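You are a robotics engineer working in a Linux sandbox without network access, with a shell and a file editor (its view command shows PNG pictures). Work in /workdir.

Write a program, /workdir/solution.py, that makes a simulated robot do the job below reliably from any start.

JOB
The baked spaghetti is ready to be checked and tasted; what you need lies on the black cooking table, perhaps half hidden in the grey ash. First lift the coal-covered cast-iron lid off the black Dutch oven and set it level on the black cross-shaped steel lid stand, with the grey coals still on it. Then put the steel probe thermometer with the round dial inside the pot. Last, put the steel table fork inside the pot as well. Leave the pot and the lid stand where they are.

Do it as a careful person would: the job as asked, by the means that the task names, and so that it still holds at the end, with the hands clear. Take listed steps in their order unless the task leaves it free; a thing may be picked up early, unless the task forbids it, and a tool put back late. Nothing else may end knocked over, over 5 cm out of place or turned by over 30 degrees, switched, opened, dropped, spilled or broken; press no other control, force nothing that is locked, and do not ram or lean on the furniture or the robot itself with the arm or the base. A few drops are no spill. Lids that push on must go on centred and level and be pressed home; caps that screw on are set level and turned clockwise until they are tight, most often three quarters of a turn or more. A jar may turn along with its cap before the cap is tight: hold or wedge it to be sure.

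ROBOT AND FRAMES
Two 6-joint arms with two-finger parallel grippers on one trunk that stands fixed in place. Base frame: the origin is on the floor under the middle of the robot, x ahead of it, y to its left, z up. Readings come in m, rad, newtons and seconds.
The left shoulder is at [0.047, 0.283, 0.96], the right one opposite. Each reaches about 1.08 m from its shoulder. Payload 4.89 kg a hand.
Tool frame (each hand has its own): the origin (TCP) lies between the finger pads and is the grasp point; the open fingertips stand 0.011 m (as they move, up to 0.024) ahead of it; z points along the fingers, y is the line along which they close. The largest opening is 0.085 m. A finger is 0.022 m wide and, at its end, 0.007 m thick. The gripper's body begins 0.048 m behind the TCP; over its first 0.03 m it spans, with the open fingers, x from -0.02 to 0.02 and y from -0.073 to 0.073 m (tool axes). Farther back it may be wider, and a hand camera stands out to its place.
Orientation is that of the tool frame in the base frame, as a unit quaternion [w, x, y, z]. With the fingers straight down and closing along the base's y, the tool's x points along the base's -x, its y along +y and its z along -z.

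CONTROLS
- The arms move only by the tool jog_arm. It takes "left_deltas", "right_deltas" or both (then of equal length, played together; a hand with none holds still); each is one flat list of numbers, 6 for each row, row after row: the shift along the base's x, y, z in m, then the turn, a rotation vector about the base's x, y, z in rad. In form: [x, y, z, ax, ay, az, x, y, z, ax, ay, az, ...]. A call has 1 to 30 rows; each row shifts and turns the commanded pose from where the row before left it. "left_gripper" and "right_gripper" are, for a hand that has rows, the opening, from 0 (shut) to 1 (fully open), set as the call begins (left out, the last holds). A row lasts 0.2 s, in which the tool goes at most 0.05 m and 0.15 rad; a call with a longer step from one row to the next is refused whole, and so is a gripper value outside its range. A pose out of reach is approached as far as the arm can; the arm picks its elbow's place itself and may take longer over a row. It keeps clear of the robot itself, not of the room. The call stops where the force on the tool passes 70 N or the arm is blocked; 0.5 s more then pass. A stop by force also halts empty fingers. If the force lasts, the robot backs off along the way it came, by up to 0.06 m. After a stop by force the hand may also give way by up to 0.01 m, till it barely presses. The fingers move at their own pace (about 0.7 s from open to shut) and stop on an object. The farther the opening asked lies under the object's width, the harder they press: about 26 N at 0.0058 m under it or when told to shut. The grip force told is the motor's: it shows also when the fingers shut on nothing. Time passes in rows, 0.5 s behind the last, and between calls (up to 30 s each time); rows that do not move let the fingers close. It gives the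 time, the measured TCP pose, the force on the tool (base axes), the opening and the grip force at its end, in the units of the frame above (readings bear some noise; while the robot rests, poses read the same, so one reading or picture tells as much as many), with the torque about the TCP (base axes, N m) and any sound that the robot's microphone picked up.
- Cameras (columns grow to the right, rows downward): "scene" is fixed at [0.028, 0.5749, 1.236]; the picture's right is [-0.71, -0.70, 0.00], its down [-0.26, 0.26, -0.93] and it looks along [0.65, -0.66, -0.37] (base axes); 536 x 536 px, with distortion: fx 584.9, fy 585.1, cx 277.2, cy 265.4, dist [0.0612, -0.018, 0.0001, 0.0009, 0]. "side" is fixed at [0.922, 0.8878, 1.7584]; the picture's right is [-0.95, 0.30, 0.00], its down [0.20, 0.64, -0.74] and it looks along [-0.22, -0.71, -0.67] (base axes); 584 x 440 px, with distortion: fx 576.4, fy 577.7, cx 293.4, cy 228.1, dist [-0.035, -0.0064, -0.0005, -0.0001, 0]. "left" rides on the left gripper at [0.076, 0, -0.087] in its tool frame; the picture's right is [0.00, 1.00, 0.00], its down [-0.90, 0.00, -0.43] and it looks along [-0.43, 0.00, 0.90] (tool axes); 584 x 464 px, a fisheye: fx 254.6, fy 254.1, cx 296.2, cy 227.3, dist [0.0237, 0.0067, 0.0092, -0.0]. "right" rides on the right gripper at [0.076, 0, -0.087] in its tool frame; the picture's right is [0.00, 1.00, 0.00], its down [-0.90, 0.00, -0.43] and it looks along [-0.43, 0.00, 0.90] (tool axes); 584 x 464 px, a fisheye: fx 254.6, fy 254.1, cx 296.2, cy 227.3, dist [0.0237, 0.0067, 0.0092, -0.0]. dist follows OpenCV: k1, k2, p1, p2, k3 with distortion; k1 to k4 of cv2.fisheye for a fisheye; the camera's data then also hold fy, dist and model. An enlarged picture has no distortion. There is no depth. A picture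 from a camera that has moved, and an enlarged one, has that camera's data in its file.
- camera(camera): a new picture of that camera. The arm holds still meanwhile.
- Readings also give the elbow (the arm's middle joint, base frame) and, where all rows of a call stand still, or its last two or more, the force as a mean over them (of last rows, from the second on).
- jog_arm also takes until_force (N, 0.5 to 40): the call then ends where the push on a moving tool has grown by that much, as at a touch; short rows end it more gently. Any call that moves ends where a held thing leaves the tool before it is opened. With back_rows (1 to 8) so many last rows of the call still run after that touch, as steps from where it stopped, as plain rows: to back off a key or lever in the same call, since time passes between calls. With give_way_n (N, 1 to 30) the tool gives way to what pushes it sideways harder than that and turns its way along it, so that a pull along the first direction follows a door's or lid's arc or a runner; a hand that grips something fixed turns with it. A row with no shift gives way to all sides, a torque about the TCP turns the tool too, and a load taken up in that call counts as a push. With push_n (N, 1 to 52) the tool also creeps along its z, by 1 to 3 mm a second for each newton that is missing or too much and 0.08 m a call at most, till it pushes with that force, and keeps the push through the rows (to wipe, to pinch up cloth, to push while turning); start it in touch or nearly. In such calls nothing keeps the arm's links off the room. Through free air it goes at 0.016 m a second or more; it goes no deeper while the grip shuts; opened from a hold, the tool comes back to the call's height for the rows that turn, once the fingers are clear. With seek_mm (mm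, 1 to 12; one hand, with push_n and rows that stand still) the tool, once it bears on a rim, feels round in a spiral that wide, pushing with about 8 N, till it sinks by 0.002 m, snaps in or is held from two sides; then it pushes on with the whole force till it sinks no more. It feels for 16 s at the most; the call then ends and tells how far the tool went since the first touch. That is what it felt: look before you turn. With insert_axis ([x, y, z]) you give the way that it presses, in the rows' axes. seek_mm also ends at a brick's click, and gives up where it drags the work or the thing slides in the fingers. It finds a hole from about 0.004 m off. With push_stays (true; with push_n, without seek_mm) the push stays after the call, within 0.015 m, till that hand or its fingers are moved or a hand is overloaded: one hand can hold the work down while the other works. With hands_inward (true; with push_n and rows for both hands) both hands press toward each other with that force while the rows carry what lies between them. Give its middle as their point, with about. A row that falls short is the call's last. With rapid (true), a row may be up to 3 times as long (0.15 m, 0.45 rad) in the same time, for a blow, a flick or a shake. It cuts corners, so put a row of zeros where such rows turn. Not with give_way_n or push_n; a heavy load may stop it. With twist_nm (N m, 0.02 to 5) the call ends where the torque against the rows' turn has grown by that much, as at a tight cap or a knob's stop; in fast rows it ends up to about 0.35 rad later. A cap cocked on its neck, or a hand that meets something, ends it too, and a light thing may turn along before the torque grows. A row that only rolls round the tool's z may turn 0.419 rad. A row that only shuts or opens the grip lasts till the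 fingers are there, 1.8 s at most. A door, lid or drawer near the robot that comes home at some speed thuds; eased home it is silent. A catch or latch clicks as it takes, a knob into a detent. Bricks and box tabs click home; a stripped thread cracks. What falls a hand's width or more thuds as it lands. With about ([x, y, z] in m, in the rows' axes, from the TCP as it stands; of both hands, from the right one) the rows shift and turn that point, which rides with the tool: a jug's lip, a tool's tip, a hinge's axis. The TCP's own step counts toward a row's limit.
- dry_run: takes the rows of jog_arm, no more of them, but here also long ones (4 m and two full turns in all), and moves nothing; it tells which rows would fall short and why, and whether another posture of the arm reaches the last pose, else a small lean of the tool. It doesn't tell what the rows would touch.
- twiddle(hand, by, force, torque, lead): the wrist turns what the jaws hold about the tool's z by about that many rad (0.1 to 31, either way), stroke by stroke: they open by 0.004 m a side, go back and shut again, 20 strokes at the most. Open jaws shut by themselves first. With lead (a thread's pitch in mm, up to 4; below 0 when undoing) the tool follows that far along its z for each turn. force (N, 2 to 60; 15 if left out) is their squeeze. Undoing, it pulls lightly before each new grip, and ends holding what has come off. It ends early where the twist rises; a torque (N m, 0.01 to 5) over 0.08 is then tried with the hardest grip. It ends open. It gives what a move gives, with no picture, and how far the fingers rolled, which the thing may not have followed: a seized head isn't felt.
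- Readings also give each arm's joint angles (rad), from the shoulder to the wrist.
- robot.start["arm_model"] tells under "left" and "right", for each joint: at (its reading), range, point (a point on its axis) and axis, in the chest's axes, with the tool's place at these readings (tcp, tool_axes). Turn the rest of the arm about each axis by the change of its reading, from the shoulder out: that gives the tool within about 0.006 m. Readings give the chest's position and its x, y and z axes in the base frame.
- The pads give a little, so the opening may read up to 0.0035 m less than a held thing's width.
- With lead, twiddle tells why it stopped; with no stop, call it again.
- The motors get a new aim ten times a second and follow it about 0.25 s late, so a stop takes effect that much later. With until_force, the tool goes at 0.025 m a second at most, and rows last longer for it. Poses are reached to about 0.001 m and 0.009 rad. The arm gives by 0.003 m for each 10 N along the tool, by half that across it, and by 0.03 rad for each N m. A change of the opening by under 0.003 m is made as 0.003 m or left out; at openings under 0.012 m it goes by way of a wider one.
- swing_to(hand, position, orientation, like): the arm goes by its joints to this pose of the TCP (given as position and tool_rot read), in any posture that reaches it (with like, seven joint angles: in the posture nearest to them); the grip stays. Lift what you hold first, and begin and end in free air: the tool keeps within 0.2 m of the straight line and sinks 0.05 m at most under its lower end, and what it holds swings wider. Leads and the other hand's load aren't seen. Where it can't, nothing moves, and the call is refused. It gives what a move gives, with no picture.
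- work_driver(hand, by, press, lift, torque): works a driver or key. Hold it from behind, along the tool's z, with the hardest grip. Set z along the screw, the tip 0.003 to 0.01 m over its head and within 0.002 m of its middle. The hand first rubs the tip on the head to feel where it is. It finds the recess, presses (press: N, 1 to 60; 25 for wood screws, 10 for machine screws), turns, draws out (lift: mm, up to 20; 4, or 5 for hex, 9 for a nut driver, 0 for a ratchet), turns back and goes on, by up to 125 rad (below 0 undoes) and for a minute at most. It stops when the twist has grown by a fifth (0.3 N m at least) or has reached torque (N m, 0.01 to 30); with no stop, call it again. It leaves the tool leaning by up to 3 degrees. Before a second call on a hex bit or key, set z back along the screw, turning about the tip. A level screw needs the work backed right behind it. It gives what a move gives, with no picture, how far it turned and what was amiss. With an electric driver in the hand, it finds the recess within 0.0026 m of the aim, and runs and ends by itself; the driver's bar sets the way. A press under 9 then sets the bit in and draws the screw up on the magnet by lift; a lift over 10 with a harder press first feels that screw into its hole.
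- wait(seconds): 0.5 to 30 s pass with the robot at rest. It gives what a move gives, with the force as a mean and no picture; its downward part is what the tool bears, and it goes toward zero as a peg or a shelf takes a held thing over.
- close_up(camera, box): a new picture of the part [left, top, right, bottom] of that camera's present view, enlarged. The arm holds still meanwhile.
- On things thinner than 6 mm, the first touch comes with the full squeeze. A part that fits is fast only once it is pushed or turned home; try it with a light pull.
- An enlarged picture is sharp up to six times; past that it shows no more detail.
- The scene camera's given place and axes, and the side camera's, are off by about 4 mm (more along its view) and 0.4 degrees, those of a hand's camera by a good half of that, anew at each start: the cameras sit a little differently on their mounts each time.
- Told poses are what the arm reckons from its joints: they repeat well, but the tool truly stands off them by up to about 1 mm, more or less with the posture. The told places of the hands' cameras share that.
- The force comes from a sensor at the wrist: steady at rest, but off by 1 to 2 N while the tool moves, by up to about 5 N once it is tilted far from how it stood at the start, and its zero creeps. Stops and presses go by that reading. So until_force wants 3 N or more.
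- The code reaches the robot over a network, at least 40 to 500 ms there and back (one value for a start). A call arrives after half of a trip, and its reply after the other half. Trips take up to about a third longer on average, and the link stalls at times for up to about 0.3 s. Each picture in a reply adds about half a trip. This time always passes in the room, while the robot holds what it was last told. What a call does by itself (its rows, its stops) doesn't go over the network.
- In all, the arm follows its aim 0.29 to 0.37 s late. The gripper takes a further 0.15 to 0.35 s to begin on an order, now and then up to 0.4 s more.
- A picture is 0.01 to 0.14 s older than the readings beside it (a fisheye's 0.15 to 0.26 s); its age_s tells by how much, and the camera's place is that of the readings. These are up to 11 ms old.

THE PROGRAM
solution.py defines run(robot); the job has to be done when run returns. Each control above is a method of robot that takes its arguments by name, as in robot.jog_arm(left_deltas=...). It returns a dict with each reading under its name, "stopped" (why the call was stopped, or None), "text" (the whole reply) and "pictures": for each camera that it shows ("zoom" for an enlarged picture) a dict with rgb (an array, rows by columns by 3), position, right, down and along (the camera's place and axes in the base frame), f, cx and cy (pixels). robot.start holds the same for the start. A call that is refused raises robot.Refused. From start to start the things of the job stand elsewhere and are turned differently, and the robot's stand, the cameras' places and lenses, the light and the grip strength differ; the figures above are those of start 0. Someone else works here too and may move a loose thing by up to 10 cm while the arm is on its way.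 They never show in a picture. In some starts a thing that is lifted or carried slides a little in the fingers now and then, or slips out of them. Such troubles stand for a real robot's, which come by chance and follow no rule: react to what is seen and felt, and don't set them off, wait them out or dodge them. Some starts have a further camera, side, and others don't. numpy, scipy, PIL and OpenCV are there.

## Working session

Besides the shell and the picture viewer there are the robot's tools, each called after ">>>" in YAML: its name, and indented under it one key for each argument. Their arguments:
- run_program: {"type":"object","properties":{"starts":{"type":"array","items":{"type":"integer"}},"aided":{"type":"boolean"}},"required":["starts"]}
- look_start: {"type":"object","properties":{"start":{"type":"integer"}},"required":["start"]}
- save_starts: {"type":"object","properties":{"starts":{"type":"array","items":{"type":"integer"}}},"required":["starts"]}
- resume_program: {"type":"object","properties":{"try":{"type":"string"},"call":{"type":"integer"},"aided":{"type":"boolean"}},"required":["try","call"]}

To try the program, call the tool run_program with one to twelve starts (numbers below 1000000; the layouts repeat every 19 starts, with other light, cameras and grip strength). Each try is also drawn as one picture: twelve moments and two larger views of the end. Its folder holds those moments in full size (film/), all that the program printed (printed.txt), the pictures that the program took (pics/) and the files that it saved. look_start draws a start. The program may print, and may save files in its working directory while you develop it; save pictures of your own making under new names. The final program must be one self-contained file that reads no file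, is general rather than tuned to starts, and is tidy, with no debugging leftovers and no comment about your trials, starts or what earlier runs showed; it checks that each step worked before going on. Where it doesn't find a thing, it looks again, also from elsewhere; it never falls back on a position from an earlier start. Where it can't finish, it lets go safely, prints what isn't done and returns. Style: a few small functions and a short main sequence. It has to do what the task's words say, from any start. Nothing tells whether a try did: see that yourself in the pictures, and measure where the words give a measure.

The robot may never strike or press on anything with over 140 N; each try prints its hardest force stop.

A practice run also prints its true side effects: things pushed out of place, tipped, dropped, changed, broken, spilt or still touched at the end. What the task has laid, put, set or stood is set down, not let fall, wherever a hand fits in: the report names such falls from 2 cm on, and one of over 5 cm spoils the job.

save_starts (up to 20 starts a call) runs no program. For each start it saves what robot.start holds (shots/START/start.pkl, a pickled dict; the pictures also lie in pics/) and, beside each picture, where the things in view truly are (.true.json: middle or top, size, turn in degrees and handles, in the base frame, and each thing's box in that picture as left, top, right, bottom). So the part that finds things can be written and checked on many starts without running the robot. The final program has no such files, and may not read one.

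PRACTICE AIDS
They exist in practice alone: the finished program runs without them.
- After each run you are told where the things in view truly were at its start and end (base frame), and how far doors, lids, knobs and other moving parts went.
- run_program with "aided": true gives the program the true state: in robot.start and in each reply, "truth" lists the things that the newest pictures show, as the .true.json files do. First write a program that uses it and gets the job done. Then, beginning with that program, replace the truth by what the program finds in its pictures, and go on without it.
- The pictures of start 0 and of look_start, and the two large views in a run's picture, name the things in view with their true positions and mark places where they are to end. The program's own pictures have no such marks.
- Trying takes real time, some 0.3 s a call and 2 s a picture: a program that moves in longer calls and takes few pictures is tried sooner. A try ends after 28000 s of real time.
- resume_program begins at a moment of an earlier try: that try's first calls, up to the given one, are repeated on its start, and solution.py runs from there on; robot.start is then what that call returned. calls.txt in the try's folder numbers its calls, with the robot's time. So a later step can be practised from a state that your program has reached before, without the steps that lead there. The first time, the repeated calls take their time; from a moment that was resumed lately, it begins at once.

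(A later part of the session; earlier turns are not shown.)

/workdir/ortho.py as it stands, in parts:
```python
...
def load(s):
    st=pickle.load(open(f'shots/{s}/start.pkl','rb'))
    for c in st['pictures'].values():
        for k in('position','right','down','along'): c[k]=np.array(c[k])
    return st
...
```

>>> run_program:
  starts: [0,13]
  aided: true

```text
start 0: the program ran to its end; ended at 65 s after 29 calls; force stops 0; side effects: dutch oven lid is still touched; picture: runs/013_start0/film.png
truly, at the start (base frame, m): dutch oven lid middle [0.78, -0.179, 0.863], turned 91.0 degrees; lid stand top top [0.77, 0.16, 0.737], turned -135.0 degrees; probe thermometer middle [0.57, -0.071, 0.714], turned -90.0 degrees; dutch oven middle [0.782, -0.18, 0.777], turned 91.0 degrees; fork middle [0.61, 0.205, 0.71], turned 0.0 degrees; ashed coal middle [0.65, -0.204, 0.857], turned -106.0 degrees; ashed coal middle [0.657, -0.152, 0.857], turned 153.0 degrees; ashed coal middle [0.696, -0.214, 0.861], turned -76.0 degrees; ashed coal middle [0.688, -0.094, 0.86], turned -92.0 degrees; ashed coal middle [0.689, -0.269, 0.857], turned 163.0 degrees; wire bail middle [0.687, -0.18, 0.835], turned to -0.0 degrees (shut 0.0, open 90.0); ashed coal middle [0.726, -0.136, 0.861], turned -54.0 degrees; ashed coal middle [0.746, -0.225, 0.858], turned 38.0 degrees; ashed coal middle [0.738, -0.3, 0.86], turned -164.0 degrees; ashed coal middle [0.739, -0.058, 0.862], turned -12.0 degrees; ashed coal middle [0.782, -0.108, 0.861], turned -165.0 degrees
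truly, at the end (base frame, m): dutch oven lid middle [0.781, -0.179, 0.885], turned 91.0 degrees; lid stand top top [0.77, 0.16, 0.737], turned -135.0 degrees; probe thermometer middle [0.57, -0.071, 0.714], turned -90.0 degrees; dutch oven middle [0.782, -0.18, 0.777], turned 91.0 degrees; fork middle [0.61, 0.205, 0.71], turned 0.0 degrees; ashed coal middle [0.84, -0.208, 0.878], turned -24.0 degrees; ashed coal middle [0.822, -0.142, 0.877], turned 178.0 degrees; ashed coal middle [0.873, -0.163, 0.874], turned 132.0 degrees; ashed coal middle [0.784, -0.109, 0.882], turned -166.0 degrees; ashed coal middle [0.906, -0.204, 0.871], turned -119.0 degrees; ashed coal middle [0.789, -0.256, 0.881], turned -74.0 degrees; ashed coal middle [0.884, -0.108, 0.874], turned 166.0 degrees; ashed coal middle [0.746, -0.225, 0.883], turned 37.0 degrees; ashed coal middle [0.88, -0.256, 0.87], turned 71.0 degrees; ashed coal middle [0.728, -0.135, 0.887], turned -54.0 degrees; ashed coal middle [0.848, -0.066, 0.874], turned 66.0 degrees
truly, parts that move: wire bail turns from 0 (shut) to 90 (open) degrees: -0 at the start, -0 to -0 on the way, -0 at the end
[ 0.8122 -0.178   0.9046] e [0.5 0.4 0.5] f [-1.1  2.5  1.1] tq [-0.21  0.   -0.34] gap 0.0851 gf 0.1 
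[ 0.8142 -0.1783  0.9072] e [-5.6  0.  -9.5] f [-1.3  2.5  0.5] tq [-0.23  0.02 -0.34] gap 0.0851 gf 0.7 and): the force on the tool changed
bar [  0.   35.9 -17.5]
[ 0.8133 -0.1777  0.9061] e [-0.4  0.6 -0.3] f [-0.7  2.3  1. ] tq [-0.18  0.03 -0.31] gap 0.0851 gf 0.1 
[ 0.8273 -0.1783  0.898 ] e [-4.8 -0.3  3.6] f [-1.2  2.4  0.8] tq [-0.23  0.03 -0.33] gap 0.0851 gf 0.6 hand): the force on the tool change
bar [ -0.1  35.3 -33.5]
[ 0.8259 -0.1783  0.8992] e [0.3 0.  0.1] f [-0.7  2.9  0.9] tq [-0.24  0.01 -0.4 ] gap 0.0851 gf 0.1 
[ 0.8225 -0.178   0.9067] e [0.1 0.4 0.4] phi 66.9 f [-0.6  3.1  0.9] tq [-0.17  0.02 -0.46] gap 0.0851 gf 0.1 
[ 0.8179 -0.1777  0.9129] e [-0.   0.8 -0. ] phi 77.1 f [-0.8  3.3  0.9] tq [-0.12  0.03 -0.5 ] gap 0.0851 gf 0.0 
[ 0.8204 -0.1783  0.9394] e [ 2.5  0.2 -8.5] f [ -0.9   3.1 -35.3] tq [-0.04 -1.32 -0.5 ] gap 0.0855 gf 0.6 
LID [0.784, -0.179, 0.886] 91.0 1 bar [ -0.   35.9 -30. ]
71.2 [ -1.3   2.9 -34.5] LID [0.781, -0.179, 0.885] 91.0 4 bar [  0.4  36.4 -30.7]
68.9 [ -1.1   3.1 -34.3] LID [0.782, -0.179, 0.885] 91.0 5 bar [ -0.1  36.2 -30.4]
66.6 [ -0.9   2.8 -34.3] LID [0.781, -0.179, 0.885] 91.0 4 bar [ -0.2  36.  -31.2]
63.9 [ -1.2   2.7 -34.6] LID [0.782, -0.179, 0.885] 91.0 4 bar [  0.1  36.7 -31.5]
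61.5 [ -0.7   2.6 -34.8] LID [0.781, -0.179, 0.885] 91.0 4 bar [  0.1  36.  -31.1]
59.0 [ -0.8   2.5 -34.9] LID [0.781, -0.179, 0.885] 91.0 4 bar [  0.2  36.5 -31.5]
56.4 [ -0.8   2.3 -34.7] LID [0.781, -0.18, 0.885] 91.0 4 bar [ -0.1  36.1 -32.1]
53.9 [ -0.8   2.3 -35. ] LID [0.781, -0.18, 0.886] 91.0 4 bar [  0.4  36.2 -31.6]
51.8 [ -0.7   2.4 -34.6] LID [0.781, -0.179, 0.885] 91.0 4 bar [ -0.3  36.  -31.5]

start 13: the program ran to its end; ended at 56 s after 29 calls; force stops 0; side effects: dutch oven lid is still touched; picture: runs/013_start13/film.png
truly, at the start (base frame, m): dutch oven lid middle [0.658, -0.312, 0.863], turned -88.0 degrees; lid stand top top [0.72, 0.21, 0.737], turned -135.0 degrees; probe thermometer middle [0.52, -0.021, 0.714], turned -90.0 degrees; dutch oven middle [0.657, -0.311, 0.777], turned -88.0 degrees; fork middle [0.56, 0.255, 0.71], turned 0.0 degrees; ashed coal middle [0.59, -0.197, 0.862], turned 3.0 degrees; ashed coal middle [0.599, -0.284, 0.86], turned 158.0 degrees; ashed coal middle [0.557, -0.238, 0.856], turned -108.0 degrees; ashed coal middle [0.649, -0.235, 0.86], turned 107.0 degrees; ashed coal middle [0.64, -0.185, 0.857], turned -60.0 degrees; ashed coal middle [0.532, -0.29, 0.858], turned 62.0 degrees; ashed coal middle [0.567, -0.33, 0.859], turned -47.0 degrees; ashed coal middle [0.692, -0.266, 0.858], turned -142.0 degrees; ashed coal middle [0.699, -0.19, 0.86], turned 17.0 degrees; ashed coal middle [0.618, -0.35, 0.858], turned -1.0 degrees; ashed coal middle [0.557, -0.385, 0.86], turned -13.0 degrees
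truly, at the end (base frame, m): dutch oven lid middle [0.663, -0.312, 0.879], turned -88.0 degrees; lid stand top top [0.72, 0.21, 0.737], turned -135.0 degrees; probe thermometer middle [0.52, -0.021, 0.714], turned -90.0 degrees; dutch oven middle [0.657, -0.311, 0.777], turned -88.0 degrees; fork middle [0.56, 0.255, 0.71], turned 0.0 degrees; ashed coal middle [0.719, -0.354, 0.875], turned 127.0 degrees; ashed coal middle [0.697, -0.265, 0.87], turned -142.0 degrees; ashed coal middle [0.747, -0.275, 0.87], turned 104.0 degrees; ashed coal middle [0.681, -0.376, 0.88], turned 15.0 degrees; ashed coal middle [0.622, -0.35, 0.877], turned 0.0 degrees; wire bail middle [0.752, -0.31, 0.835], turned to -0.0 degrees (shut 0.0, open 90.0); ashed coal middle [0.654, -0.235, 0.874], turned 106.0 degrees; ashed coal middle [0.786, -0.337, 0.866], turned -26.0 degrees; ashed coal middle [0.793, -0.285, 0.864], turned 75.0 degrees; ashed coal middle [0.758, -0.395, 0.872], turned 89.0 degrees; ashed coal middle [0.753, -0.22, 0.864], turned -17.0 degrees
truly, parts that move: wire bail turns from 0 (shut) to 90 (open) degrees: -0 at the start, -0 to -0 on the way, -0 at the end
[ 0.6806 -0.3114  0.91  ] e [-9.1 -0.5  5.9] f [ 1.4 -2.9  3.6] tq [0.21 0.48 0.33] gap 0.0848 gf 0.0 hand): the force on the tool change
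[ 0.6806 -0.3111  0.9097] e [-17.2  -0.5  -7. ] f [ 1.5 -2.5  1.5] tq [0.21 0.34 0.3 ] gap 0.0852 gf 0.0 and): the force on the tool changed
bar [-0.1 31.8 -6. ]
[ 0.6802 -0.3113  0.9096] e [ 0.1 -0.2  0.7] f [ 1.6 -3.   3.5] tq [0.18 0.49 0.34] gap 0.0852 gf 0.1 
[ 0.7    -0.3101  0.8976] e [1.5 0.4 0.7] f [ 1.4 -2.2  1.5] tq [0.18 0.34 0.28] gap 0.0852 gf 0.1 
bar [  0.5  32.2 -29.2]
[ 0.6986 -0.3107  0.8988] e [ 1.8 -0.2  0.8] f [ 1.4 -2.2  1.5] tq [0.19 0.34 0.26] gap 0.0852 gf 0.0 
[ 0.695  -0.3113  0.9052] e [ 1.4 -0.7 -0. ] phi 67.2 f [ 2.  -2.8  1.6] tq [0.15 0.37 0.38] gap 0.0852 gf 0.0 
[ 0.6904 -0.311   0.9123] e [ 1.3 -0.2  0.5] phi 77.0 f [ 2.4 -3.3  1.2] tq [0.11 0.29 0.45] gap 0.0852 gf 0.2 
[ 0.6925 -0.3116  0.9395] e [ 3.4 -0.8 -7.3] f [  2.5  -3.2 -34.2] tq [ 0.12 -0.8   0.45] gap 0.0857 gf 0.3 
LID [0.661, -0.313, 0.886] -88.0 2 bar [ -0.6  35.1 -25.1]
71.0 [  1.8  -3.3 -33.9] LID [0.66, -0.312, 0.885] -88.0 3 bar [ -0.7  35.4 -25.3]
68.7 [  1.9  -3.2 -34.4] LID [0.66, -0.312, 0.885] -88.0 3 bar [ -0.7  35.8 -25.2]
66.1 [  1.7  -2.7 -34.1] LID [0.66, -0.312, 0.884] -88.0 3 bar [ -0.2  35.5 -25.8]
63.8 [  1.7  -2.7 -34. ] LID [0.659, -0.312, 0.884] -88.0 3 bar [ -0.3  35.3 -25.6]
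61.2 [  2.   -2.7 -34.1] LID [0.659, -0.312, 0.884] -88.0 4 bar [ -0.7  35.5 -26.6]
58.4 [ -0.6  -2.6 -33.2] LID [0.664, -0.312, 0.881] -88.0 5 bar [ -1.6  36.2 -19.5]
55.7 [ -2.   -2.8 -33.1] LID [0.663, -0.312, 0.88] -88.0 4 bar [ -1.4  35.5 -18.6]
53.0 [ -4.5  -2.5 -32. ] LID [0.663, -0.312, 0.88] -87.0 4 bar [ -1.5  35.6 -17.8]
50.5 [ -5.   -2.4 -31.7] LID [0.663, -0.312, 0.879] -88.0 4 bar [ -1.1  35.1 -17.6]
```

```bash
cd /workdir; mkdir -p src; cat > src/a_head.py <<'E'
"""Hook the Dutch oven's lid onto its stand, then lay the thermometer and the fork in the pot.

The lid is too heavy for a pinch, so it rides on the lower finger of an open, nearly level hand.
Lengths are in metres, angles in radians; a pose is a 4 x 4 matrix in the base frame.
"""
from itertools import product

import cv2
import numpy as np
from scipy.spatial.transform import Rotation

UP = np.array([0.0, 0.0, 1.0])
DEG = np.pi / 180
CAMERA = np.array([0.076, 0.0, -0.087])  # hand camera in the tool frame

LID_RADIUS = 0.169
LID_WEIGHT = 36.0
BAR_ON_POT = 0.187    # height of the lid's handle bar over the table
BAR_ON_STAND = 0.091
POT_RIM = 0.141
POT_INSIDE = 0.152
POT_OUTSIDE = 0.19    # with lugs and bail
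FOOD_LEVEL = 0.10
CARRY_TILT = 68 * DEG


class Unfinished(Exception):
    """A step could not be done."""


E
cat > src/b_geom.py <<'E'
# ---------------------------------------------------------------- geometry

def level(heading):
    return np.stack([np.cos(heading), np.sin(heading), np.zeros_like(heading)], -1)


def bearing(vector):
    return np.arctan2(vector[..., 1], vector[..., 0])


def wrap(angle):
    return (angle + np.pi) % (2 * np.pi) - np.pi


def dot(a, b):
    return (a * b).sum(-1)


def tool_pose(place, heading=0.0, tilt=0.0, roll=0.0):
    """Fingers down, then tilted toward the heading and rolled about their own axis."""
    pose = np.eye(4)
    pose[:3, :3] = Rotation.from_euler('ZYZ', [heading, np.pi - tilt, roll]).as_matrix()
    pose[:3, 3] = place
    return pose


def shifted(pose, shift):
    pose = pose.copy()
    pose[:3, 3] += shift
    return pose


def between(start, end, shares):
    """Poses on the straight way from start to end."""
    turn = Rotation.from_matrix(end[:3, :3] @ start[:3, :3].T).as_rotvec()
    poses = np.tile(start, (len(shares), 1, 1))
    poses[:, :3, :3] = Rotation.from_rotvec(np.outer(shares, turn)).as_matrix() @ start[:3, :3]
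    poses[:, :3, 3] += np.outer(shares, end[:3, 3] - start[:3, 3])
    return poses


def through(*poses):
    return np.concatenate([between(a, b, np.linspace(0, 1, 9)) for a, b in zip(poses, poses[1:])])


def clearance(points, radius, rings):
    """Least gap between balls and upright rings, each (centre of its top, inner, outer radius)."""
    least = np.inf
    for top, inner, outer in rings:
        out = np.hypot(points[..., 0] - top[0], points[..., 1] - top[1])
        beside, above = np.maximum(inner - out, out - outer), points[..., 2] - top[2]
        gap = np.where((beside > 0) & (above > 0), np.hypot(beside, above), np.maximum(beside, above))
        least = min(least, gap.min() - radius)
    return least


def post(top, radius):
    return top, -np.inf, radius


E
cat > src/c_arm.py <<'E'
# ---------------------------------------------------------------- arms

class Arm:
    def __init__(self, robot, side):
        self.robot, self.side = robot, side
        model = robot.start['arm_model'][side]
        point, axis = np.array(model['point']), np.array(model['axis'])
        self.base = point[0] + robot.start['chest position']
        self.mirror = np.array([1.0, axis[0, 2], 1.0])
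        self.upper = np.linalg.norm(np.cross(point[3] - point[1], axis[1]))
        self.fore = np.linalg.norm(np.cross(point[4] - point[3], axis[1]))
        self.offset = abs((point[5] - point[0]) @ axis[1])
        self.neck = np.linalg.norm(np.cross(point[6] - point[5], axis[6]))
        self.hand = abs((model['tcp'] - point[5]) @ axis[6])
        self.limits = np.array(model['range'])
        self.rest = tool_pose([0.42, np.copysign(0.5, self.base[1]), 1.22])
        self.read(robot.start)
        self.aim = self.pose

    def read(self, reply):
        w, x, y, z = reply[self.side + '_tool_rot']
        self.pose = np.eye(4)
        self.pose[:3, :3] = Rotation.from_quat([x, y, z, w]).as_matrix()
        self.pose[:3, 3] = reply[self.side + '_position']
        self.force = np.array(reply[self.side + '_force'])
        self.gap = reply[self.side + '_finger_gap']

    def posture(self, poses):
        """Joint angles for the poses, the reach left over, and points along forearm and wrist."""
        place, x, z = poses[:, :3, 3] - self.base, poses[:, :3, 0], poses[:, :3, 2]
        place, x, z = place * self.mirror, x * self.mirror, z * self.mirror
        wrist = place - self.hand * z
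        q1 = bearing(wrist) - np.arcsin(np.minimum(1, self.offset / np.hypot(wrist[:, 0], wrist[:, 1])))
        out, inward = level(q1), level(q1 + np.pi / 2)
        pitch = np.arctan2(dot(z, out), z[:, 2]) - np.pi / 2
        neck = np.sin(pitch)[:, None] * out + np.cos(pitch)[:, None] * UP
        knee = wrist - self.neck * neck
        span = np.hypot(dot(knee, out), knee[:, 2])
        q4 = np.arccos(np.clip((span ** 2 - self.upper ** 2 - self.fore ** 2) / (2 * self.upper * self.fore), -1, 1))
        q2 = np.arctan2(dot(knee, out), knee[:, 2]) - np.arctan2(self.fore * np.sin(q4), self.upper + self.fore * np.cos(q4))
        middle = self.limits[4].mean()
        q5 = wrap(q2 + q4 + np.pi / 2 - pitch - middle) + middle
        q6 = np.arccos(np.clip(dot(z, inward), -1, 1))
        q7 = np.arctan2(dot(np.cross(x, neck), z), -dot(x, neck))
        elbow = self.upper * (np.sin(q2)[:, None] * out + np.cos(q2)[:, None] * UP)
        cuff = knee - self.offset * inward
        links = [(elbow, cuff), (cuff - 0.013 * inward, knee), (knee - 0.02 * neck, wrist), (wrist, wrist + 0.14 * z)]
        points = np.concatenate([np.linspace(a, b, n) for (a, b), n in zip(links, (12, 6, 4, 4))])
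        joints = np.stack([q1, q2, 0 * q1, q4, q5, q6, q7], 1)
        return joints, self.upper + self.fore - span.max(), points * self.mirror + self.base

    def margin(self, poses, rings):
        """How safe a way is: the least of spare reach, joint range and the links' clearance."""
        joints, spare, points = self.posture(poses)
        if np.abs(np.diff(joints, axis=0)).max(initial=0) > np.pi:
            return -1.0
        free = np.minimum(joints - self.limits[:, 0], self.limits[:, 1] - joints)[:, [0, 1, 4, 5, 6]].min()
        return min(2 * spare, 0.2 * free, clearance(points, 0.04, rings))

    def move(self, *goals, speed=0.1, grip=None, **options):
        """Go straight from goal to goal, easing in and out; False if the arm was stopped."""
        poses = [self.aim]
        for goal in goals:
            shift = np.linalg.norm(goal[:3, 3] - poses[-1][:3, 3])
            turn = Rotation.from_matrix(goal[:3, :3] @ poses[-1][:3, :3].T).magnitude()
            count = int(np.pi / 2 * max(shift, 0.3 * turn) / (0.2 * speed)) + 1
            poses.extend(between(poses[-1], goal, (1 - np.cos(np.pi * np.arange(1, count + 1) / count)) / 2))
        poses = np.array(poses + 2 * [poses[-1]])
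        turns = Rotation.from_matrix(poses[1:, :3, :3] @ poses[:-1, :3, :3].transpose(0, 2, 1)).as_rotvec()
        rows = np.hstack([np.diff(poses[:, :3, 3], axis=0), turns])
        if grip is not None:
            options[self.side + '_gripper'] = grip
        for first in range(0, len(rows), 30):
            reply = self.robot.jog_arm(**{self.side + '_deltas': rows[first:first + 30].ravel().tolist()}, **options)
            self.read(reply)
            trace('move', self, poses[min(first + 30, len(rows))], reply)
            if reply['stopped']:
                self.aim = self.pose
                return False
        self.aim = poses[-1]
        return True

    def grip(self, gap):
        reply = self.robot.jog_arm(**{self.side + '_deltas': [0.0] * 48, self.side + '_gripper': min(1.0, gap / 0.085)})
        self.read(reply)
        trace('grip', self, self.aim, reply)

    def swing(self, goal):
        """Go through free air to a pose, ending in the posture that the plans assume."""
        x, y, z, w = Rotation.from_matrix(goal[:3, :3]).as_quat().tolist()
        like = self.posture(goal[None])[0][0].tolist()
        reply = self.robot.swing_to(hand=self.side, position=goal[:3, 3].tolist(), orientation=[w, x, y, z], like=like)
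        self.read(reply)
        trace('swing', self, goal, reply)
        self.aim = self.pose if reply['stopped'] else goal

    def park(self):
        if np.linalg.norm(self.pose[:3, 3] - self.rest[:3, 3]) > 0.01:
            self.swing(self.rest)


E
cat > src/d_aid.py <<'E'
import pickle, io
np.set_printoptions(precision=3, suppress=True, linewidth=200)
LOG = []
def trace(what, arm, goal, reply):
    print('%5.1f' % reply['time_s'], what, arm.side[0], arm.pose[:3, 3], 'e', ((arm.pose - goal)[:3, 3] * 1000).round(0), 'f', arm.force.round(1), 'g', arm.gap, (reply['stopped'] or '')[20:110])
def keep(tag, reply, name):
    c = dict(reply['pictures'][name]); c['rgb'] = cv2.imencode('.png', c['rgb'])[1]
    LOG.append((tag, c, reply.get('truth')))
def truth(name):
    for tag, c, T in LOG[::-1]:
        for t in T or []:
            if t['name'] == name: return t
def project(view, points):
    d = points - view['position']
    x, y, z = d @ view['right'], d @ view['down'], d @ view['along']
    if view.get('model') == 'fisheye':
        off = np.hypot(x, y) + 1e-9
        angle = np.arctan2(off, z)
        scale = angle * np.polyval([*view['dist'][::-1], 1], angle ** 2) / off
    else:
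        scale = 1 / np.maximum(z, 1e-6)
    return view['f'] * x * scale + view['cx'], view.get('fy', view['f']) * y * scale + view['cy']
def close_up(arm, target, radius, tag):
    reply = arm.robot.camera(camera=arm.side); keep(tag + '_wide', reply, arm.side)
    view = reply['pictures'][arm.side]
    u, v = project(view, target)
    half = view['f'] * np.arctan(radius / np.linalg.norm(target - view['position']))
    h, w = view['rgb'].shape[:2]
    box = [int(max(0, u - half)), int(max(0, v - half)), int(min(w, u + half)), int(min(h, v + half))]
    reply = arm.robot.close_up(camera=arm.side, box=box); keep(tag, reply, 'zoom')
    return reply['pictures']['zoom']
def view_pose(target, heading, tilt, distance):
    pose = tool_pose(target, heading, tilt - 8 * DEG)
    return shifted(pose, -distance * (np.sin(tilt) * level(heading) - np.cos(tilt) * UP) - pose[:3, :3] @ CAMERA)
def look(arms, target, radius, tag, distance, tilt, spread, arm=None):
    arm = arm or min(arms, key=lambda a: np.linalg.norm(target - a.base))
    for other in arms:
        if other is not arm: other.park()
    for turn in spread:
        arm.swing(view_pose(target, bearing(target - arm.base) + turn, tilt, distance))
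        close_up(arm, target, radius, tag)
def survey(arms):
    for arm in arms:
        target = np.array([0.75, np.copysign(0.23, arm.base[1]), 0.75])
        arm.swing(view_pose(target, 0.0, 20 * DEG, 0.6))
        close_up(arm, target, 0.38, 'survey')
def find_lid(arms):
    look(arms, np.array(truth('dutch oven lid')['handles'][0]) - 0.02 * UP, 0.17, 'lid', 0.35, 28 * DEG, (-50 * DEG, 50 * DEG))
    t = truth('dutch oven lid')
    return np.array(t['handles'][0]), t['yaw'] * DEG
def find_stand(arms, table):
    look(arms, np.array(truth('lid stand top')['top']), 0.17, 'stand', 0.38, 28 * DEG, (-50 * DEG, 50 * DEG))
    return np.array([*truth('lid stand top')['top'][:2], table])
def told(thing, table):
    t = truth(thing.name); h = t['yaw'] * DEG
    back = 0.063 if thing is THERMOMETER else 0.0975 - thing.behind
    return np.array([*t['centre'][:2], table + thing.height]) - back * level(h), h
def find_thing(arms, thing, table):
    look(arms, np.array(truth(thing.name)['centre']), 0.15, thing.name, 0.36, 20 * DEG, (-60 * DEG, 60 * DEG))
    return told(thing, table)
def check_thing(arm, thing, table, place, heading):
    close_up(arm, place + 0.04 * level(heading), 0.11, 'near ' + thing.name)
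    return told(thing, table)
def check_lid(arm, bar, yaw):
    close_up(arm, bar, 0.08, 'near lid')
    t = truth('dutch oven lid')
    return np.array(t['handles'][0]), t['yaw'] * DEG


E
cat > src/e_job.py <<'E'
# ---------------------------------------------------------------- the lid

def hook_pose(bar, heading, roll, tilt, depth, drop=0.0):
    """The open hand with its lower finger that deep under the bar and that far below it."""
    pose = tool_pose(bar, heading, tilt, roll)
    over = np.cos(tilt) * level(heading) + np.sin(tilt) * UP
    return shifted(pose, (0.036 - drop) * over + (depth - 0.011) * pose[:3, 2])


def hook_way(bar, heading, roll):
    """From beside the handle to the finger lying deep under it."""
    stages = [(48 * DEG, -0.008, 0.004), (53 * DEG, 0.028, 0.004), (60 * DEG, 0.042, 0.003), (CARRY_TILT, 0.042, 0.003)]
    return [hook_pose(bar, heading, roll, *stage) for stage in stages]


def carry_way(bar, heading, roll, goal, turn):
    """From the pot to just over the goal, keeping clear of the pot's lugs on the way down."""
    away = (goal - bar) * [1, 1, 0]
    beside = goal + away * max(0, (LID_RADIUS + POT_OUTSIDE + 0.012) / np.linalg.norm(away) - 1)
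    high = bar + 0.062 * UP
    places = [high, (high + [*beside[:2], high[2]]) / 2, np.array([*beside[:2], high[2]]), beside + 0.025 * UP, goal + 0.025 * UP]
    return [hook_pose(place, heading + share * turn, roll, CARRY_TILT, 0.042) for place, share in zip(places, (0, 0.5, 1, 1, 1))]


def plan_lid(arms, bar, yaw, goal, rings):
    """Choose the arm, the side of the handle, the camera's side and the lid's turn on the way."""
    best, choice = -np.inf, None
    pot = [post(bar - 0.04 * UP, POT_OUTSIDE - 0.005)]
    for arm, side, roll in product(arms, (-np.pi / 2, np.pi / 2), (-np.pi / 2, np.pi / 2)):
        way_in = hook_way(bar, yaw + side, roll)
        at_pot = min(0.04, arm.margin(through(shifted(way_in[0], 0.1 * UP), *way_in), rings + pot))
        for turn in np.arange(-150, 151, 5) * DEG if at_pot > best else []:
            way_out = hook_way(goal, yaw + side + turn, roll)[::-1]
            way = through(way_in[-1], *carry_way(bar, yaw + side, roll, goal, turn), *way_out)
            worth = min(at_pot, arm.margin(way, rings + pot)) - 0.003 * abs(turn)
            if worth > best:
                best, choice = worth, (arm, side, roll, turn)
    print('lid plan', best, choice[0].side, np.degrees(choice[1:]))
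    if best < -0.01:
        raise Unfinished('neither arm can carry the lid to the stand')
    return choice


def move_lid(arms, bar, yaw, stand, rings):
    goal = stand + [-0.012, 0, BAR_ON_STAND]
    arm, side, roll, turn = plan_lid(arms, bar, yaw, goal, rings)
    for other in arms:
        if other is not arm:
            other.park()
    entry = hook_way(bar, yaw + side, roll)[0]
    arm.swing(shifted(entry, 0.13 * UP))
    arm.move(shifted(entry, -0.04 * entry[:3, 2] + 0.01 * UP), grip=1.0)
    bar, yaw = check_lid(arm, bar, yaw)
    arm.move(*hook_way(bar, yaw + side, roll), speed=0.025, until_force=20)
    empty = arm.force[2]
    way = carry_way(bar, yaw + side, roll, goal, turn)
    arm.move(way[0], speed=0.03)
    for pose in way[1:]:
        arm.move(pose, speed=0.08)
    way_out = hook_way(goal, yaw + side + turn, roll)[::-1]
    arm.move(way_out[0], speed=0.015)
    arm.move(*way_out[1:], speed=0.025, until_force=20)
    arm.move(shifted(arm.aim, -0.02 * arm.aim[:3, 2]), shifted(arm.aim, -0.04 * arm.aim[:3, 2] + 0.22 * UP))
    return goal


# ---------------------------------------------------------------- thermometer and fork

class Thing:
    """A long thing, gripped across its length. Its place is the grip point."""

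    def __init__(self, name, height, behind, ahead, width, opening, reach_down):
        self.name, self.height, self.behind, self.ahead = name, height, behind, ahead
        self.width, self.opening, self.reach_down = width, opening, reach_down

    def line(self, place, heading):
        return place + np.outer(np.linspace(-self.behind, self.ahead, 9), level(heading))

    def rings(self, place, heading):
        return [post(place + self.height * UP, self.width / 2)] + [post(point, 0.012) for point in self.line(place, heading)]


THERMOMETER = Thing('probe thermometer', 0.026, 0.006, 0.13, 0.06, 0.085, 0.0)
FORK = Thing('fork', 0.006, 0.03, 0.165, 0.011, 0.04, 0.017)
HAND_SHAPE = np.array([[0, 0.052, -0.07], [0, -0.052, -0.07], [0, 0.05, -0.04], [0, -0.05, -0.04], [-0.045, 0, -0.085], CAMERA])


def hand_margin(arm, poses, rings):
    points = poses[:, None, :3, 3] + HAND_SHAPE @ poses[:, :3, :3].transpose(0, 2, 1)
    return min(arm.margin(poses, rings), clearance(points, 0.025, rings))


def slide_out(thing, place, heading, lid):
    """The level shift that brings all of the thing out from under the lid."""
    away = level(bearing(place - lid))
    for length in np.arange(0, 0.25, 0.01):
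        if np.linalg.norm((thing.line(place, heading) + length * away - lid)[:, :2], axis=1).min() > LID_RADIUS + 0.015:
            break
    return length * away


def plan_thing(arms, thing, place, heading, pot, lid, rings, laid):
    """Choose the arm, the grip, and where and how turned the thing is to lie in the pot."""
    best, choice = -np.inf, None
    out = slide_out(thing, place, heading, lid)
    high = (pot[2] + POT_RIM + 0.05 - place[2] + thing.height) * UP
    for arm, lean, roll in product(arms, np.array([0, 12, -12, 24, -24]) * DEG, (0, np.pi)):
        grasp = tool_pose(place + thing.reach_down * UP, heading, lean, roll)
        way = [shifted(grasp, 0.1 * UP), grasp, shifted(grasp, out), shifted(grasp, out + high)]
        at_table = min(0.025, hand_margin(arm, through(*way), rings)) - 0.02 * abs(lean)
        for turn, towards in product(np.arange(-150, 151, 15) * DEG, np.arange(0, 360, 45) * DEG):
            if at_table - 0.003 * abs(turn) <= best:
                continue
            end = pot + 0.045 * level(towards) + (thing.behind - thing.ahead) / 2 * level(heading + turn) + (FOOD_LEVEL + thing.height) * UP
            down = tool_pose(end + thing.reach_down * UP, heading + turn, lean, roll)
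            over = shifted(down, (way[-1][2, 3] - down[2, 3]) * UP)
            room = clearance(thing.line(end, heading + turn), 0.015, rings + laid)
            worth = min(at_table, room, hand_margin(arm, through(way[-1], over, down), rings + laid)) - 0.003 * abs(turn)
            if worth > best:
                best, choice = worth, (arm, lean, roll, over, (end, heading + turn))
    print('plan', thing.name, best, choice[0].side, np.degrees(choice[1:3]), choice[4][0] - pot, np.degrees(choice[4][1]))
    return choice


def put_in_pot(arms, thing, pot, lid, rings, laid):
    table = pot[2]
    place, heading = find_thing(arms, thing, table)
    arm, lean, roll, over, end = plan_thing(arms, thing, place, heading, pot, lid, rings, laid)
    for other in arms:
        if other is not arm:
            other.park()
    grasp = tool_pose(place + thing.reach_down * UP, heading, lean, roll)
    arm.swing(shifted(grasp, 0.24 * UP))
    arm.move(shifted(grasp, 0.08 * UP), speed=0.15, grip=thing.opening / 0.085)
    place, heading = check_thing(arm, thing, table, place, heading)
    grasp = tool_pose(place + thing.reach_down * UP, heading, lean, roll)
    arm.move(shifted(grasp, 0.03 * UP))
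    if not arm.move(shifted(grasp, -0.006 * UP if thing is FORK else 0 * UP), speed=0.012, until_force=5):
        arm.move(shifted(arm.aim, 0.0025 * UP))
    arm.grip(0.0)
    out = shifted(arm.aim, slide_out(thing, place, heading, lid) + 0.005 * UP)
    arm.move(shifted(arm.aim, 0.005 * UP), out, shifted(out, (over[2, 3] - out[2, 3]) * UP), speed=0.08)
    arm.move(over)
    close_up(arm, pot + FOOD_LEVEL * UP, 0.17, 'over pot')
    arm.move(shifted(over, -0.16 * UP), speed=0.02, until_force=3)
    arm.grip(min(thing.opening, thing.width + 0.02))
    arm.move(shifted(over, 0.1 * UP))
    look(arms, pot + FOOD_LEVEL * UP, 0.17, 'in pot', 0.35, 20 * DEG, (0,), arm)
    return thing.rings(*end)


def run(robot):
    arms = [Arm(robot, 'left'), Arm(robot, 'right')]
    try:
        for k in ('left', 'right'): keep('start', robot.start, k)
        survey(arms)
        bar, yaw = find_lid(arms)
        pot = bar - BAR_ON_POT * UP
        stand = find_stand(arms, pot[2])
        rings = [post(pot, np.inf)]
        lid = move_lid(arms, bar, yaw, stand, rings + THERMOMETER.rings(*told(THERMOMETER, pot[2])) + FORK.rings(*told(FORK, pot[2])))
        rings += [post(lid - 0.008 * UP, LID_RADIUS), (pot + POT_RIM * UP, POT_INSIDE, POT_OUTSIDE)]
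        laid = []
        for thing in (THERMOMETER, FORK):
            laid += put_in_pot(arms, thing, pot, lid, rings, laid)
        for arm in arms:
            arm.park()
    finally:
        pickle.dump(LOG, open('log.pkl', 'wb'))
E
cat src/a_head.py src/b_geom.py src/c_arm.py src/d_aid.py src/e_job.py > solution.py; python3 -c "import solution"
```

```text
(no output)
```

>>> run_program:
  starts: [0]
  aided: true

```text
start 0: the program ran to its end; ended at 205 s after 89 calls; force stops 3, the hardest at 126 N; side effects: coal on the floor; coal on the floor; coal on the floor; coal on the floor; coal on the floor; coal on the floor; picture: runs/014_start0/film.png
truly, at the start (base frame, m): dutch oven lid middle [0.78, -0.179, 0.863], turned 91.0 degrees; lid stand top top [0.77, 0.16, 0.737], turned -135.0 degrees; probe thermometer middle [0.57, -0.071, 0.714], turned -90.0 degrees; dutch oven middle [0.782, -0.18, 0.777], turned 91.0 degrees; fork middle [0.61, 0.205, 0.71], turned 0.0 degrees; ashed coal middle [0.65, -0.204, 0.857], turned -106.0 degrees; ashed coal middle [0.657, -0.152, 0.857], turned 153.0 degrees; ashed coal middle [0.696, -0.214, 0.861], turned -76.0 degrees; ashed coal middle [0.688, -0.094, 0.86], turned -92.0 degrees; ashed coal middle [0.689, -0.269, 0.857], turned 163.0 degrees; wire bail middle [0.687, -0.18, 0.835], turned to -0.0 degrees (shut 0.0, open 90.0); ashed coal middle [0.726, -0.136, 0.861], turned -54.0 degrees; ashed coal middle [0.746, -0.225, 0.858], turned 38.0 degrees; ashed coal middle [0.738, -0.3, 0.86], turned -164.0 degrees; ashed coal middle [0.739, -0.058, 0.862], turned -12.0 degrees; ashed coal middle [0.782, -0.108, 0.861], turned -165.0 degrees
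truly, at the end (base frame, m): dutch oven lid middle [0.733, 0.456, 0.76], turned 84.0 degrees; lid stand top top [0.738, 0.428, 0.751], turned -127.0 degrees; probe thermometer middle [0.565, -0.069, 0.714], turned -96.0 degrees; dutch oven middle [0.753, 0.135, 0.789], turned 94.0 degrees; fork middle [0.58, 0.285, 0.711], turned 65.0 degrees
truly, parts that move: wire bail turns from 0 (shut) to 90 (open) degrees: -0 at the start, -0 to -0 on the way, -0 at the end; thermometer needle turns from -83 (shut) to 186 (open) degrees: -0.6 at the start, -0.6 to -0.6 on the way, -0.6 at the end
-0.1  0.  -0.7] g 0.0851 
106.8 grip l [ 0.571 -0.009  0.753] e [-0. -1.  3.] f [-1.2  0.5  6.6] g 0.0505 
109.2 move l [ 0.57  -0.008  0.798] e [  -1.   -0. -119.] f [-0.7  0.   0. ] g 0.0 ft hand): the held thing left the tool; the commanded pose is now the measured one
114.3 move l [ 0.735 -0.116  0.916] e [ 0.  1. -1.] f [-0.2 -0.8 -0.2] g 0.0 
122.3 move l [ 0.735 -0.116  0.843] e [ 0.  1. -0.] f [-0.7 -0.5 -0.3] g 0.0 
125.6 move l [ 0.736 -0.117  0.804] e [ 1.  0. 46.] f [ 0.2  0.  -0.2] g 0.0 eft hand): the force on the tool changed by as much as was asked; the commanded pose now l
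129.2 grip l [ 0.736 -0.117  0.804] e [0. 0. 0.] f [ 0.3 -0.4  0.1] g 0.0805 
134.0 move l [ 0.736 -0.117  1.018] e [1. 0. 0.] f [ 0.4 -0.3 -0.5] g 0.0805 
136.3 swing l [ 0.759 -0.161  1.059] e [-0.  0. -1.] f [ 0.4  0.3 -0.6] g 0.0805 
140.7 swing l [0.571 0.315 0.98 ] e [-1.  0.  0.] f [ 1.3  0.1 -0.5] g 0.0805 
145.6 swing l [0.558 0.263 0.98 ] e [-0.  0.  0.] f [ 0.4  0.4 -1.1] g 0.0805 
plan fork -0.027231249802685133 left [0. 0.] [-0.06  -0.029  0.106] 65.0
148.2 swing l [0.551 0.224 0.963] e [-0.  0. -0.] f [ 0.5  0.3 -0.3] g 0.0805 
151.4 move l [0.55  0.225 0.803] e [-2.  1.  0.] f [-5.5  2.6  3.4] g 0.0393 
153.8 move l [0.549 0.225 0.794] e [-2.  1. 41.] f [-5.3 -0.6  3.3] g 0.0396 ft hand): the force on the tool passed its limit at 70 N (the readings are from after the 
156.0 move l [0.549 0.225 0.794] e [-2.  1. 49.] f [-2.3  1.3  1.6] g 0.0399 ft hand): the force on the tool changed by as much as was asked; the commanded pose now li
157.6 move l [0.55  0.225 0.796] e [ 1.  0. -0.] f [-0.2 -0.6 -0.2] g 0.0373 
160.8 grip l [0.55  0.225 0.796] e [ 1.  0. -0.] f [ 0.  -0.7 -0.5] g 0.0 
165.0 move l [0.55  0.225 0.914] e [ 1. -0. -0.] f [ 0.4  0.  -0.3] g 0.0 
172.0 move l [ 0.706 -0.171  0.913] e [ 1.  0. -1.] f [ 0.  -0.1 -0.3] g 0.0 
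173.9 move l [ 0.716 -0.201  0.913] e [-3.  7. -1.] f [ 0.3 -0.6 -0.1] g 0.0 
182.0 move l [ 0.717 -0.201  0.839] e [-3.  8. -1.] f [-0.4 -0.5 -0.1] g 0.0 
189.0 move l [ 0.717 -0.201  0.754] e [-3.  7. -1.] f [-0.2 -0.3 -0.8] g 0.0 
191.0 move l [ 0.717 -0.201  0.753] e [-3.  7. -1.] f [-0.1 -0.2 -0.3] g 0.0 
194.3 grip l [ 0.717 -0.201  0.753] e [-3.  7. -1.] f [ 0.3  0.  -0.1] g 0.0307 
198.1 move l [ 0.715 -0.199  0.929] e [ -5.   9. -85.] f [-0.3 -1.3 -0.3] g 0.0307 
201.3 swing l [ 0.759 -0.162  1.06 ] e [ 0. -0.  0.] f [ 0.9  0.4 -1.5] g 0.0307 
205.2 swing l [0.42 0.5  1.22] e [-0.  0. -0.] f [-0.3  0.  -0.3] g 0.0307
```

```bash
cd /workdir; cut -c1-170 runs/014_start0/printed.txt | head -42
```

```text
  1.5 swing l [0.637 0.23  1.244] e [-1.  0. -0.] f [ 0.6  0.6 -1.1] g 0.0851 
  3.9 swing r [ 0.638 -0.23   1.244] e [ 0. -0. -1.] f [-0.3  1.1 -0.1] g 0.0851 
  6.9 swing l [0.42 0.5  1.22] e [-0. -0.  0.] f [ 0.4 -0.4 -0.1] g 0.0851 
  9.0 swing r [ 0.727 -0.146  1.12 ] e [ 1.  0. -0.] f [-1.1  0.9  0.5] g 0.0851 
 13.4 swing r [ 0.757 -0.238  1.12 ] e [ 0. -0. -0.] f [1.2 1.2 0.3] g 0.0851 
 16.4 swing r [ 0.42 -0.5   1.22] e [-0.  0.  0.] f [0.5 0.3 0.6] g 0.0851 
 18.5 swing l [0.744 0.232 1.017] e [ 1. -0. -0.] f [ 1.3  0.2 -0.4] g 0.0851 
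 22.9 swing l [0.703 0.121 1.017] e [ 0. -0. -0.] f [ 1.6  1.4 -1.9] g 0.0851 
lid plan 0.021161729610234256 left [-90. -90.   0.]
 26.6 swing l [ 0.787 -0.179  1.054] e [-0. -0.  0.] f [ 3.7  3.  -3.7] g 0.0851 
 29.6 move l [ 0.758 -0.179  0.96 ] e [0. 0. 0.] f [ 3.7  3.4 -2.8] g 0.0851 
 37.5 move l [ 0.816 -0.179  0.902] e [ 0. -0.  0.] f [ 4.7  3.5 -4.2] g 0.0851 
 41.6 move l [ 0.824 -0.18   0.919] e [ 3. -2. 13.] f [  5.5   7.5 -17.2] g 0.0851 eft hand): the arm was blocked (forearm on something outside); the commanded pose is no
 43.2 move l [ 0.826 -0.185  0.918] e [  4.  -7. -53.] f [  6.2   3.6 -10. ] g 0.0851 ft hand): the arm was blocked (forearm on something outside); the commanded pose is 
 48.5 move l [ 0.81  -0.003  0.956] e [ -0. -10. -15.] f [  6.8 -18.9 -31.7] g 0.0855 
 53.7 move l [0.801 0.192 0.96 ] e [  3.  -0. -11.] f [  4.9   4.5 -40.3] g 0.0855 
 57.1 move l [0.798 0.192 0.925] e [-0. -0. 87.] f [ 3.8  3.1 -7.5] g 0.0851 eft hand): the force on the tool passed its limit at 126 N (the readings are from after th
 59.6 move l [0.796 0.171 0.925] e [-4. 10. 87.] f [15.3 -2.   3.5] g 0.0825 ft hand): the force on the tool passed its limit at 99 N (the readings are from after the 
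 67.1 move l [0.793 0.171 0.927] e [-5.  5. 58.] f [4.8 8.  0.7] g 0.0855 eft hand): the arm was blocked (hand on something outside); the commanded pose is now the 
 69.8 move l [0.794 0.17  0.926] e [ -7.   8. 106.] f [11.4  6.6 -5.9] g 0.0851 ft hand): the force on the tool changed by as much as was asked; the commanded pose now li
 75.4 move l [0.758 0.168 1.154] e [  0.  -2. -10.] f [  5.5   3.8 -39.7] g 0.0855 
 79.2 swing l [0.42  0.5   1.221] e [-0.  0.  1.] f [ 0.3 -0.2 -0.3] g 0.0851 
 82.1 swing r [ 0.542 -0.058  0.983] e [-0.  0. -0.] f [-0.6  0.3  0.5] g 0.0851 
 86.9 swing r [ 0.573 -0.102  0.983] e [ 0. -0. -0.] f [0.6 0.2 0.2] g 0.0851 
plan probe thermometer 0.01781967270830017 left [0. 0.] [-0.045  0.062  0.126] -90.0
 90.1 swing r [ 0.42 -0.5   1.22] e [-0.  0.  0.] f [0.5 0.  0.1] g 0.0851 
 92.7 swing l [ 0.57  -0.009  0.966] e [-0. -1. -0.] f [-0.1  0.  -0.3] g 0.0851 
 95.9 move l [ 0.57  -0.008  0.806] e [-0.  0.  0.] f [ 0.4 -0.9 -0.4] g 0.0851 
 99.1 move l [ 0.57  -0.008  0.756] e [0. 0. 0.] f [-0.4 -0.5  0.3] g 0.0851 
102.0 move l [ 0.571 -0.007  0.748] e [ 1.  1. 22.] f [ 0.2 -0.5  1.2] g 0.0851 eft hand): the force on the tool changed by as much as was asked; the commanded pose now l
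103.7 move l [ 0.57  -0.008  0.75 ] e [-1. -1. -0.] f [-0.1  0.  -0.7] g 0.0851 
106.8 grip l [ 0.571 -0.009  0.753] e [-0. -1.  3.] f [-1.2  0.5  6.6] g 0.0505 
109.2 move l [ 0.57  -0.008  0.798] e [  -1.   -0. -119.] f [-0.7  0.   0. ] g 0.0 ft hand): the held thing left the tool; the commanded pose is now the measured one
114.3 move l [ 0.735 -0.116  0.916] e [ 0.  1. -1.] f [-0.2 -0.8 -0.2] g 0.0 
122.3 move l [ 0.735 -0.116  0.843] e [ 0.  1. -0.] f [-0.7 -0.5 -0.3] g 0.0 
125.6 move l [ 0.736 -0.117  0.804] e [ 1.  0. 46.] f [ 0.2  0.  -0.2] g 0.0 eft hand): the force on the tool changed by as much as was asked; the commanded pose now l
129.2 grip l [ 0.736 -0.117  0.804] e [0. 0. 0.] f [ 0.3 -0.4  0.1] g 0.0805 
134.0 move l [ 0.736 -0.117  1.018] e [1. 0. 0.] f [ 0.4 -0.3 -0.5] g 0.0805 
136.3 swing l [ 0.759 -0.161  1.059] e [-0.  0. -1.] f [ 0.4  0.3 -0.6] g 0.0805 
140.7 swing l [0.571 0.315 0.98 ] e [-1.  0.  0.] f [ 1.3  0.1 -0.5] g 0.0805 
145.6 swing l [0.558 0.263 0.98 ] e [-0.  0.  0.] f [ 0.4  0.4 -1.1] g 0.0805 
plan fork -0.027231249802685133 left [0. 0.] [-0.06  -0.029  0.106] 65.0
```

View /workdir/runs/014_start0/film.png

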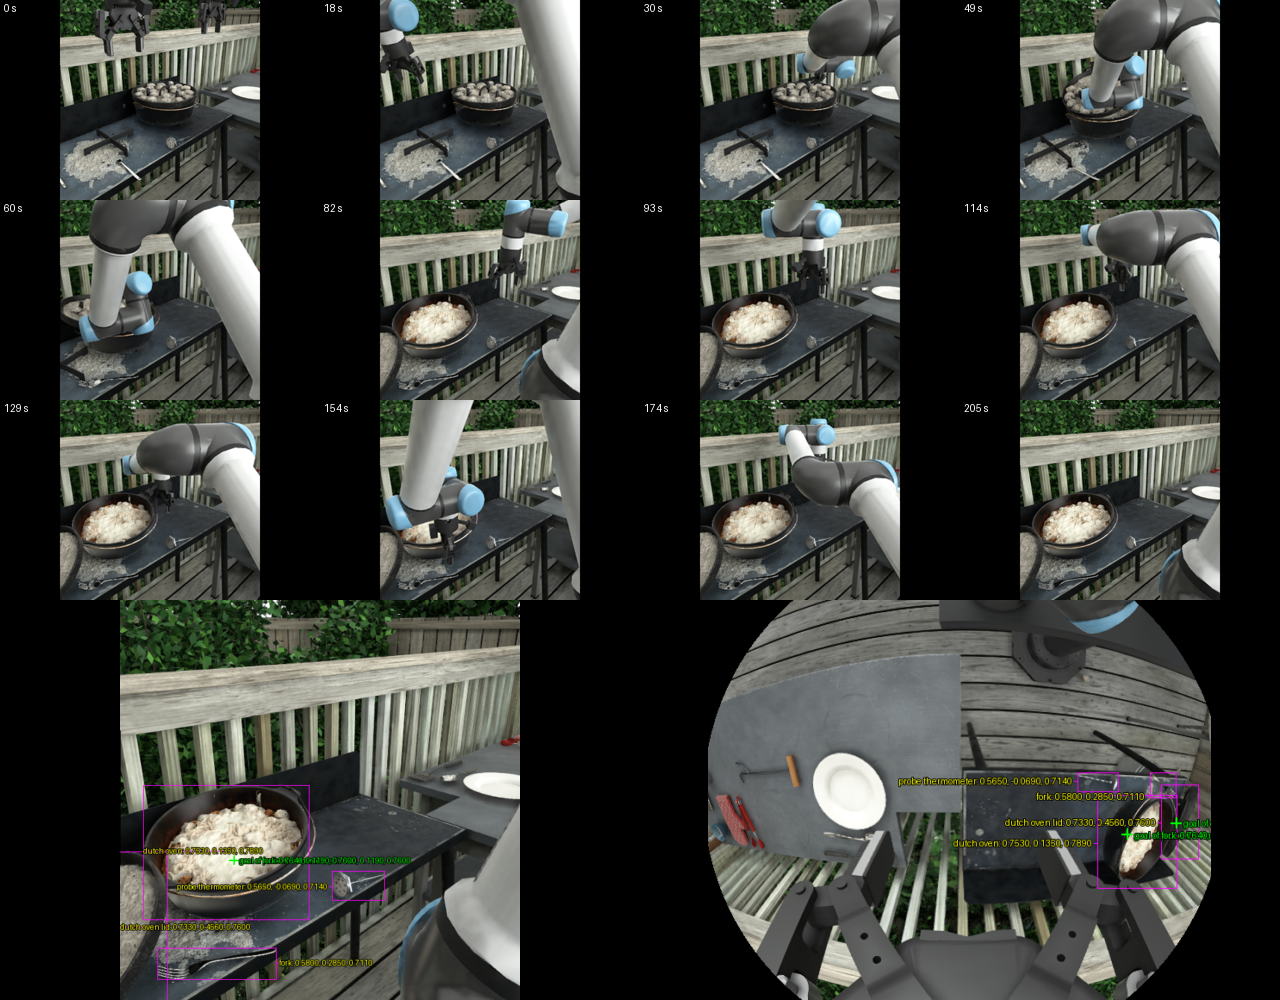

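```bash
cd /workdir; cat > dev.py <<'E'
import pickle,numpy as np,cv2,json,glob
from ortho import load
class Fake:
    class Refused(Exception): pass
    def __init__(s,n): s.start=load(n)
def things(s):
    th={}
    for f in glob.glob(f'shots/{s}/pics/*.true.json'):
        for t in json.load(open(f))['things']: th[t['name']]=t
    return th
E
cat > t1.py <<'E'
from dev import *
import solution as S, base
ims=[]
for n,cam in((0,'side'),(4,'side'),(8,'side'),(10,'side')):
    r=Fake(n); c=r.start['pictures'][cam]; im=cv2.resize(c['rgb'][...,::-1],None,fx=2,fy=2)
    for side in('left','right'):
        a=S.Arm(r,side); j,sp,P=a.posture(a.pose[None]); P=P[:,0]
        uv=base.project(c,P); d=(P-c['position'])@c['along']
        for (u,v),z in zip(uv,d): cv2.circle(im,(int(2*u+.5),int(2*v+.5)),int(2*0.04*c['f']/z),(0,0,255),1)
    ims.append(cv2.resize(im,(900,680)))
cv2.imwrite('v/a.png',np.vstack([np.hstack(ims[:2]),np.hstack(ims[2:])]))
r=Fake(0); a=S.Arm(r,'left'); bar=np.array([0.78,-0.179,0.887])
for p in S.hook_way(bar,np.radians(1),-np.pi/2)[2:]:
    P=a.posture(p[None])[2][:,0]-[0.78,-0.179,0]
    print(np.c_[P,np.hypot(P[:,0],P[:,1])][9:22])
E
python3 t1.py
```

```text
[[-0.181  0.179  0.972  0.255]
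 [-0.156  0.159  0.957  0.223]
 [-0.131  0.139  0.941  0.191]
 [-0.123  0.15   0.941  0.194]
 [-0.141  0.126  0.941  0.189]
 [-0.159  0.103  0.941  0.19 ]
 [-0.177  0.08   0.941  0.194]
 [-0.195  0.057  0.941  0.203]
 [-0.213  0.034  0.941  0.216]
 [-0.223  0.041  0.925  0.226]
 [-0.204  0.026  0.957  0.206]
 [-0.185  0.012  0.989  0.185]
 [-0.166 -0.003  1.021  0.166]]
[[-0.185  0.17   0.942  0.251]
 [-0.16   0.15   0.925  0.22 ]
 [-0.136  0.13   0.908  0.188]
 [-0.128  0.141  0.908  0.19 ]
 [-0.146  0.118  0.908  0.188]
 [-0.164  0.095  0.908  0.19 ]
 [-0.183  0.072  0.908  0.196]
 [-0.201  0.049  0.908  0.207]
 [-0.22   0.026  0.908  0.221]
 [-0.227  0.032  0.89   0.229]
 [-0.212  0.02   0.926  0.213]
 [-0.198  0.008  0.961  0.198]
 [-0.183 -0.003  0.997  0.183]]
```

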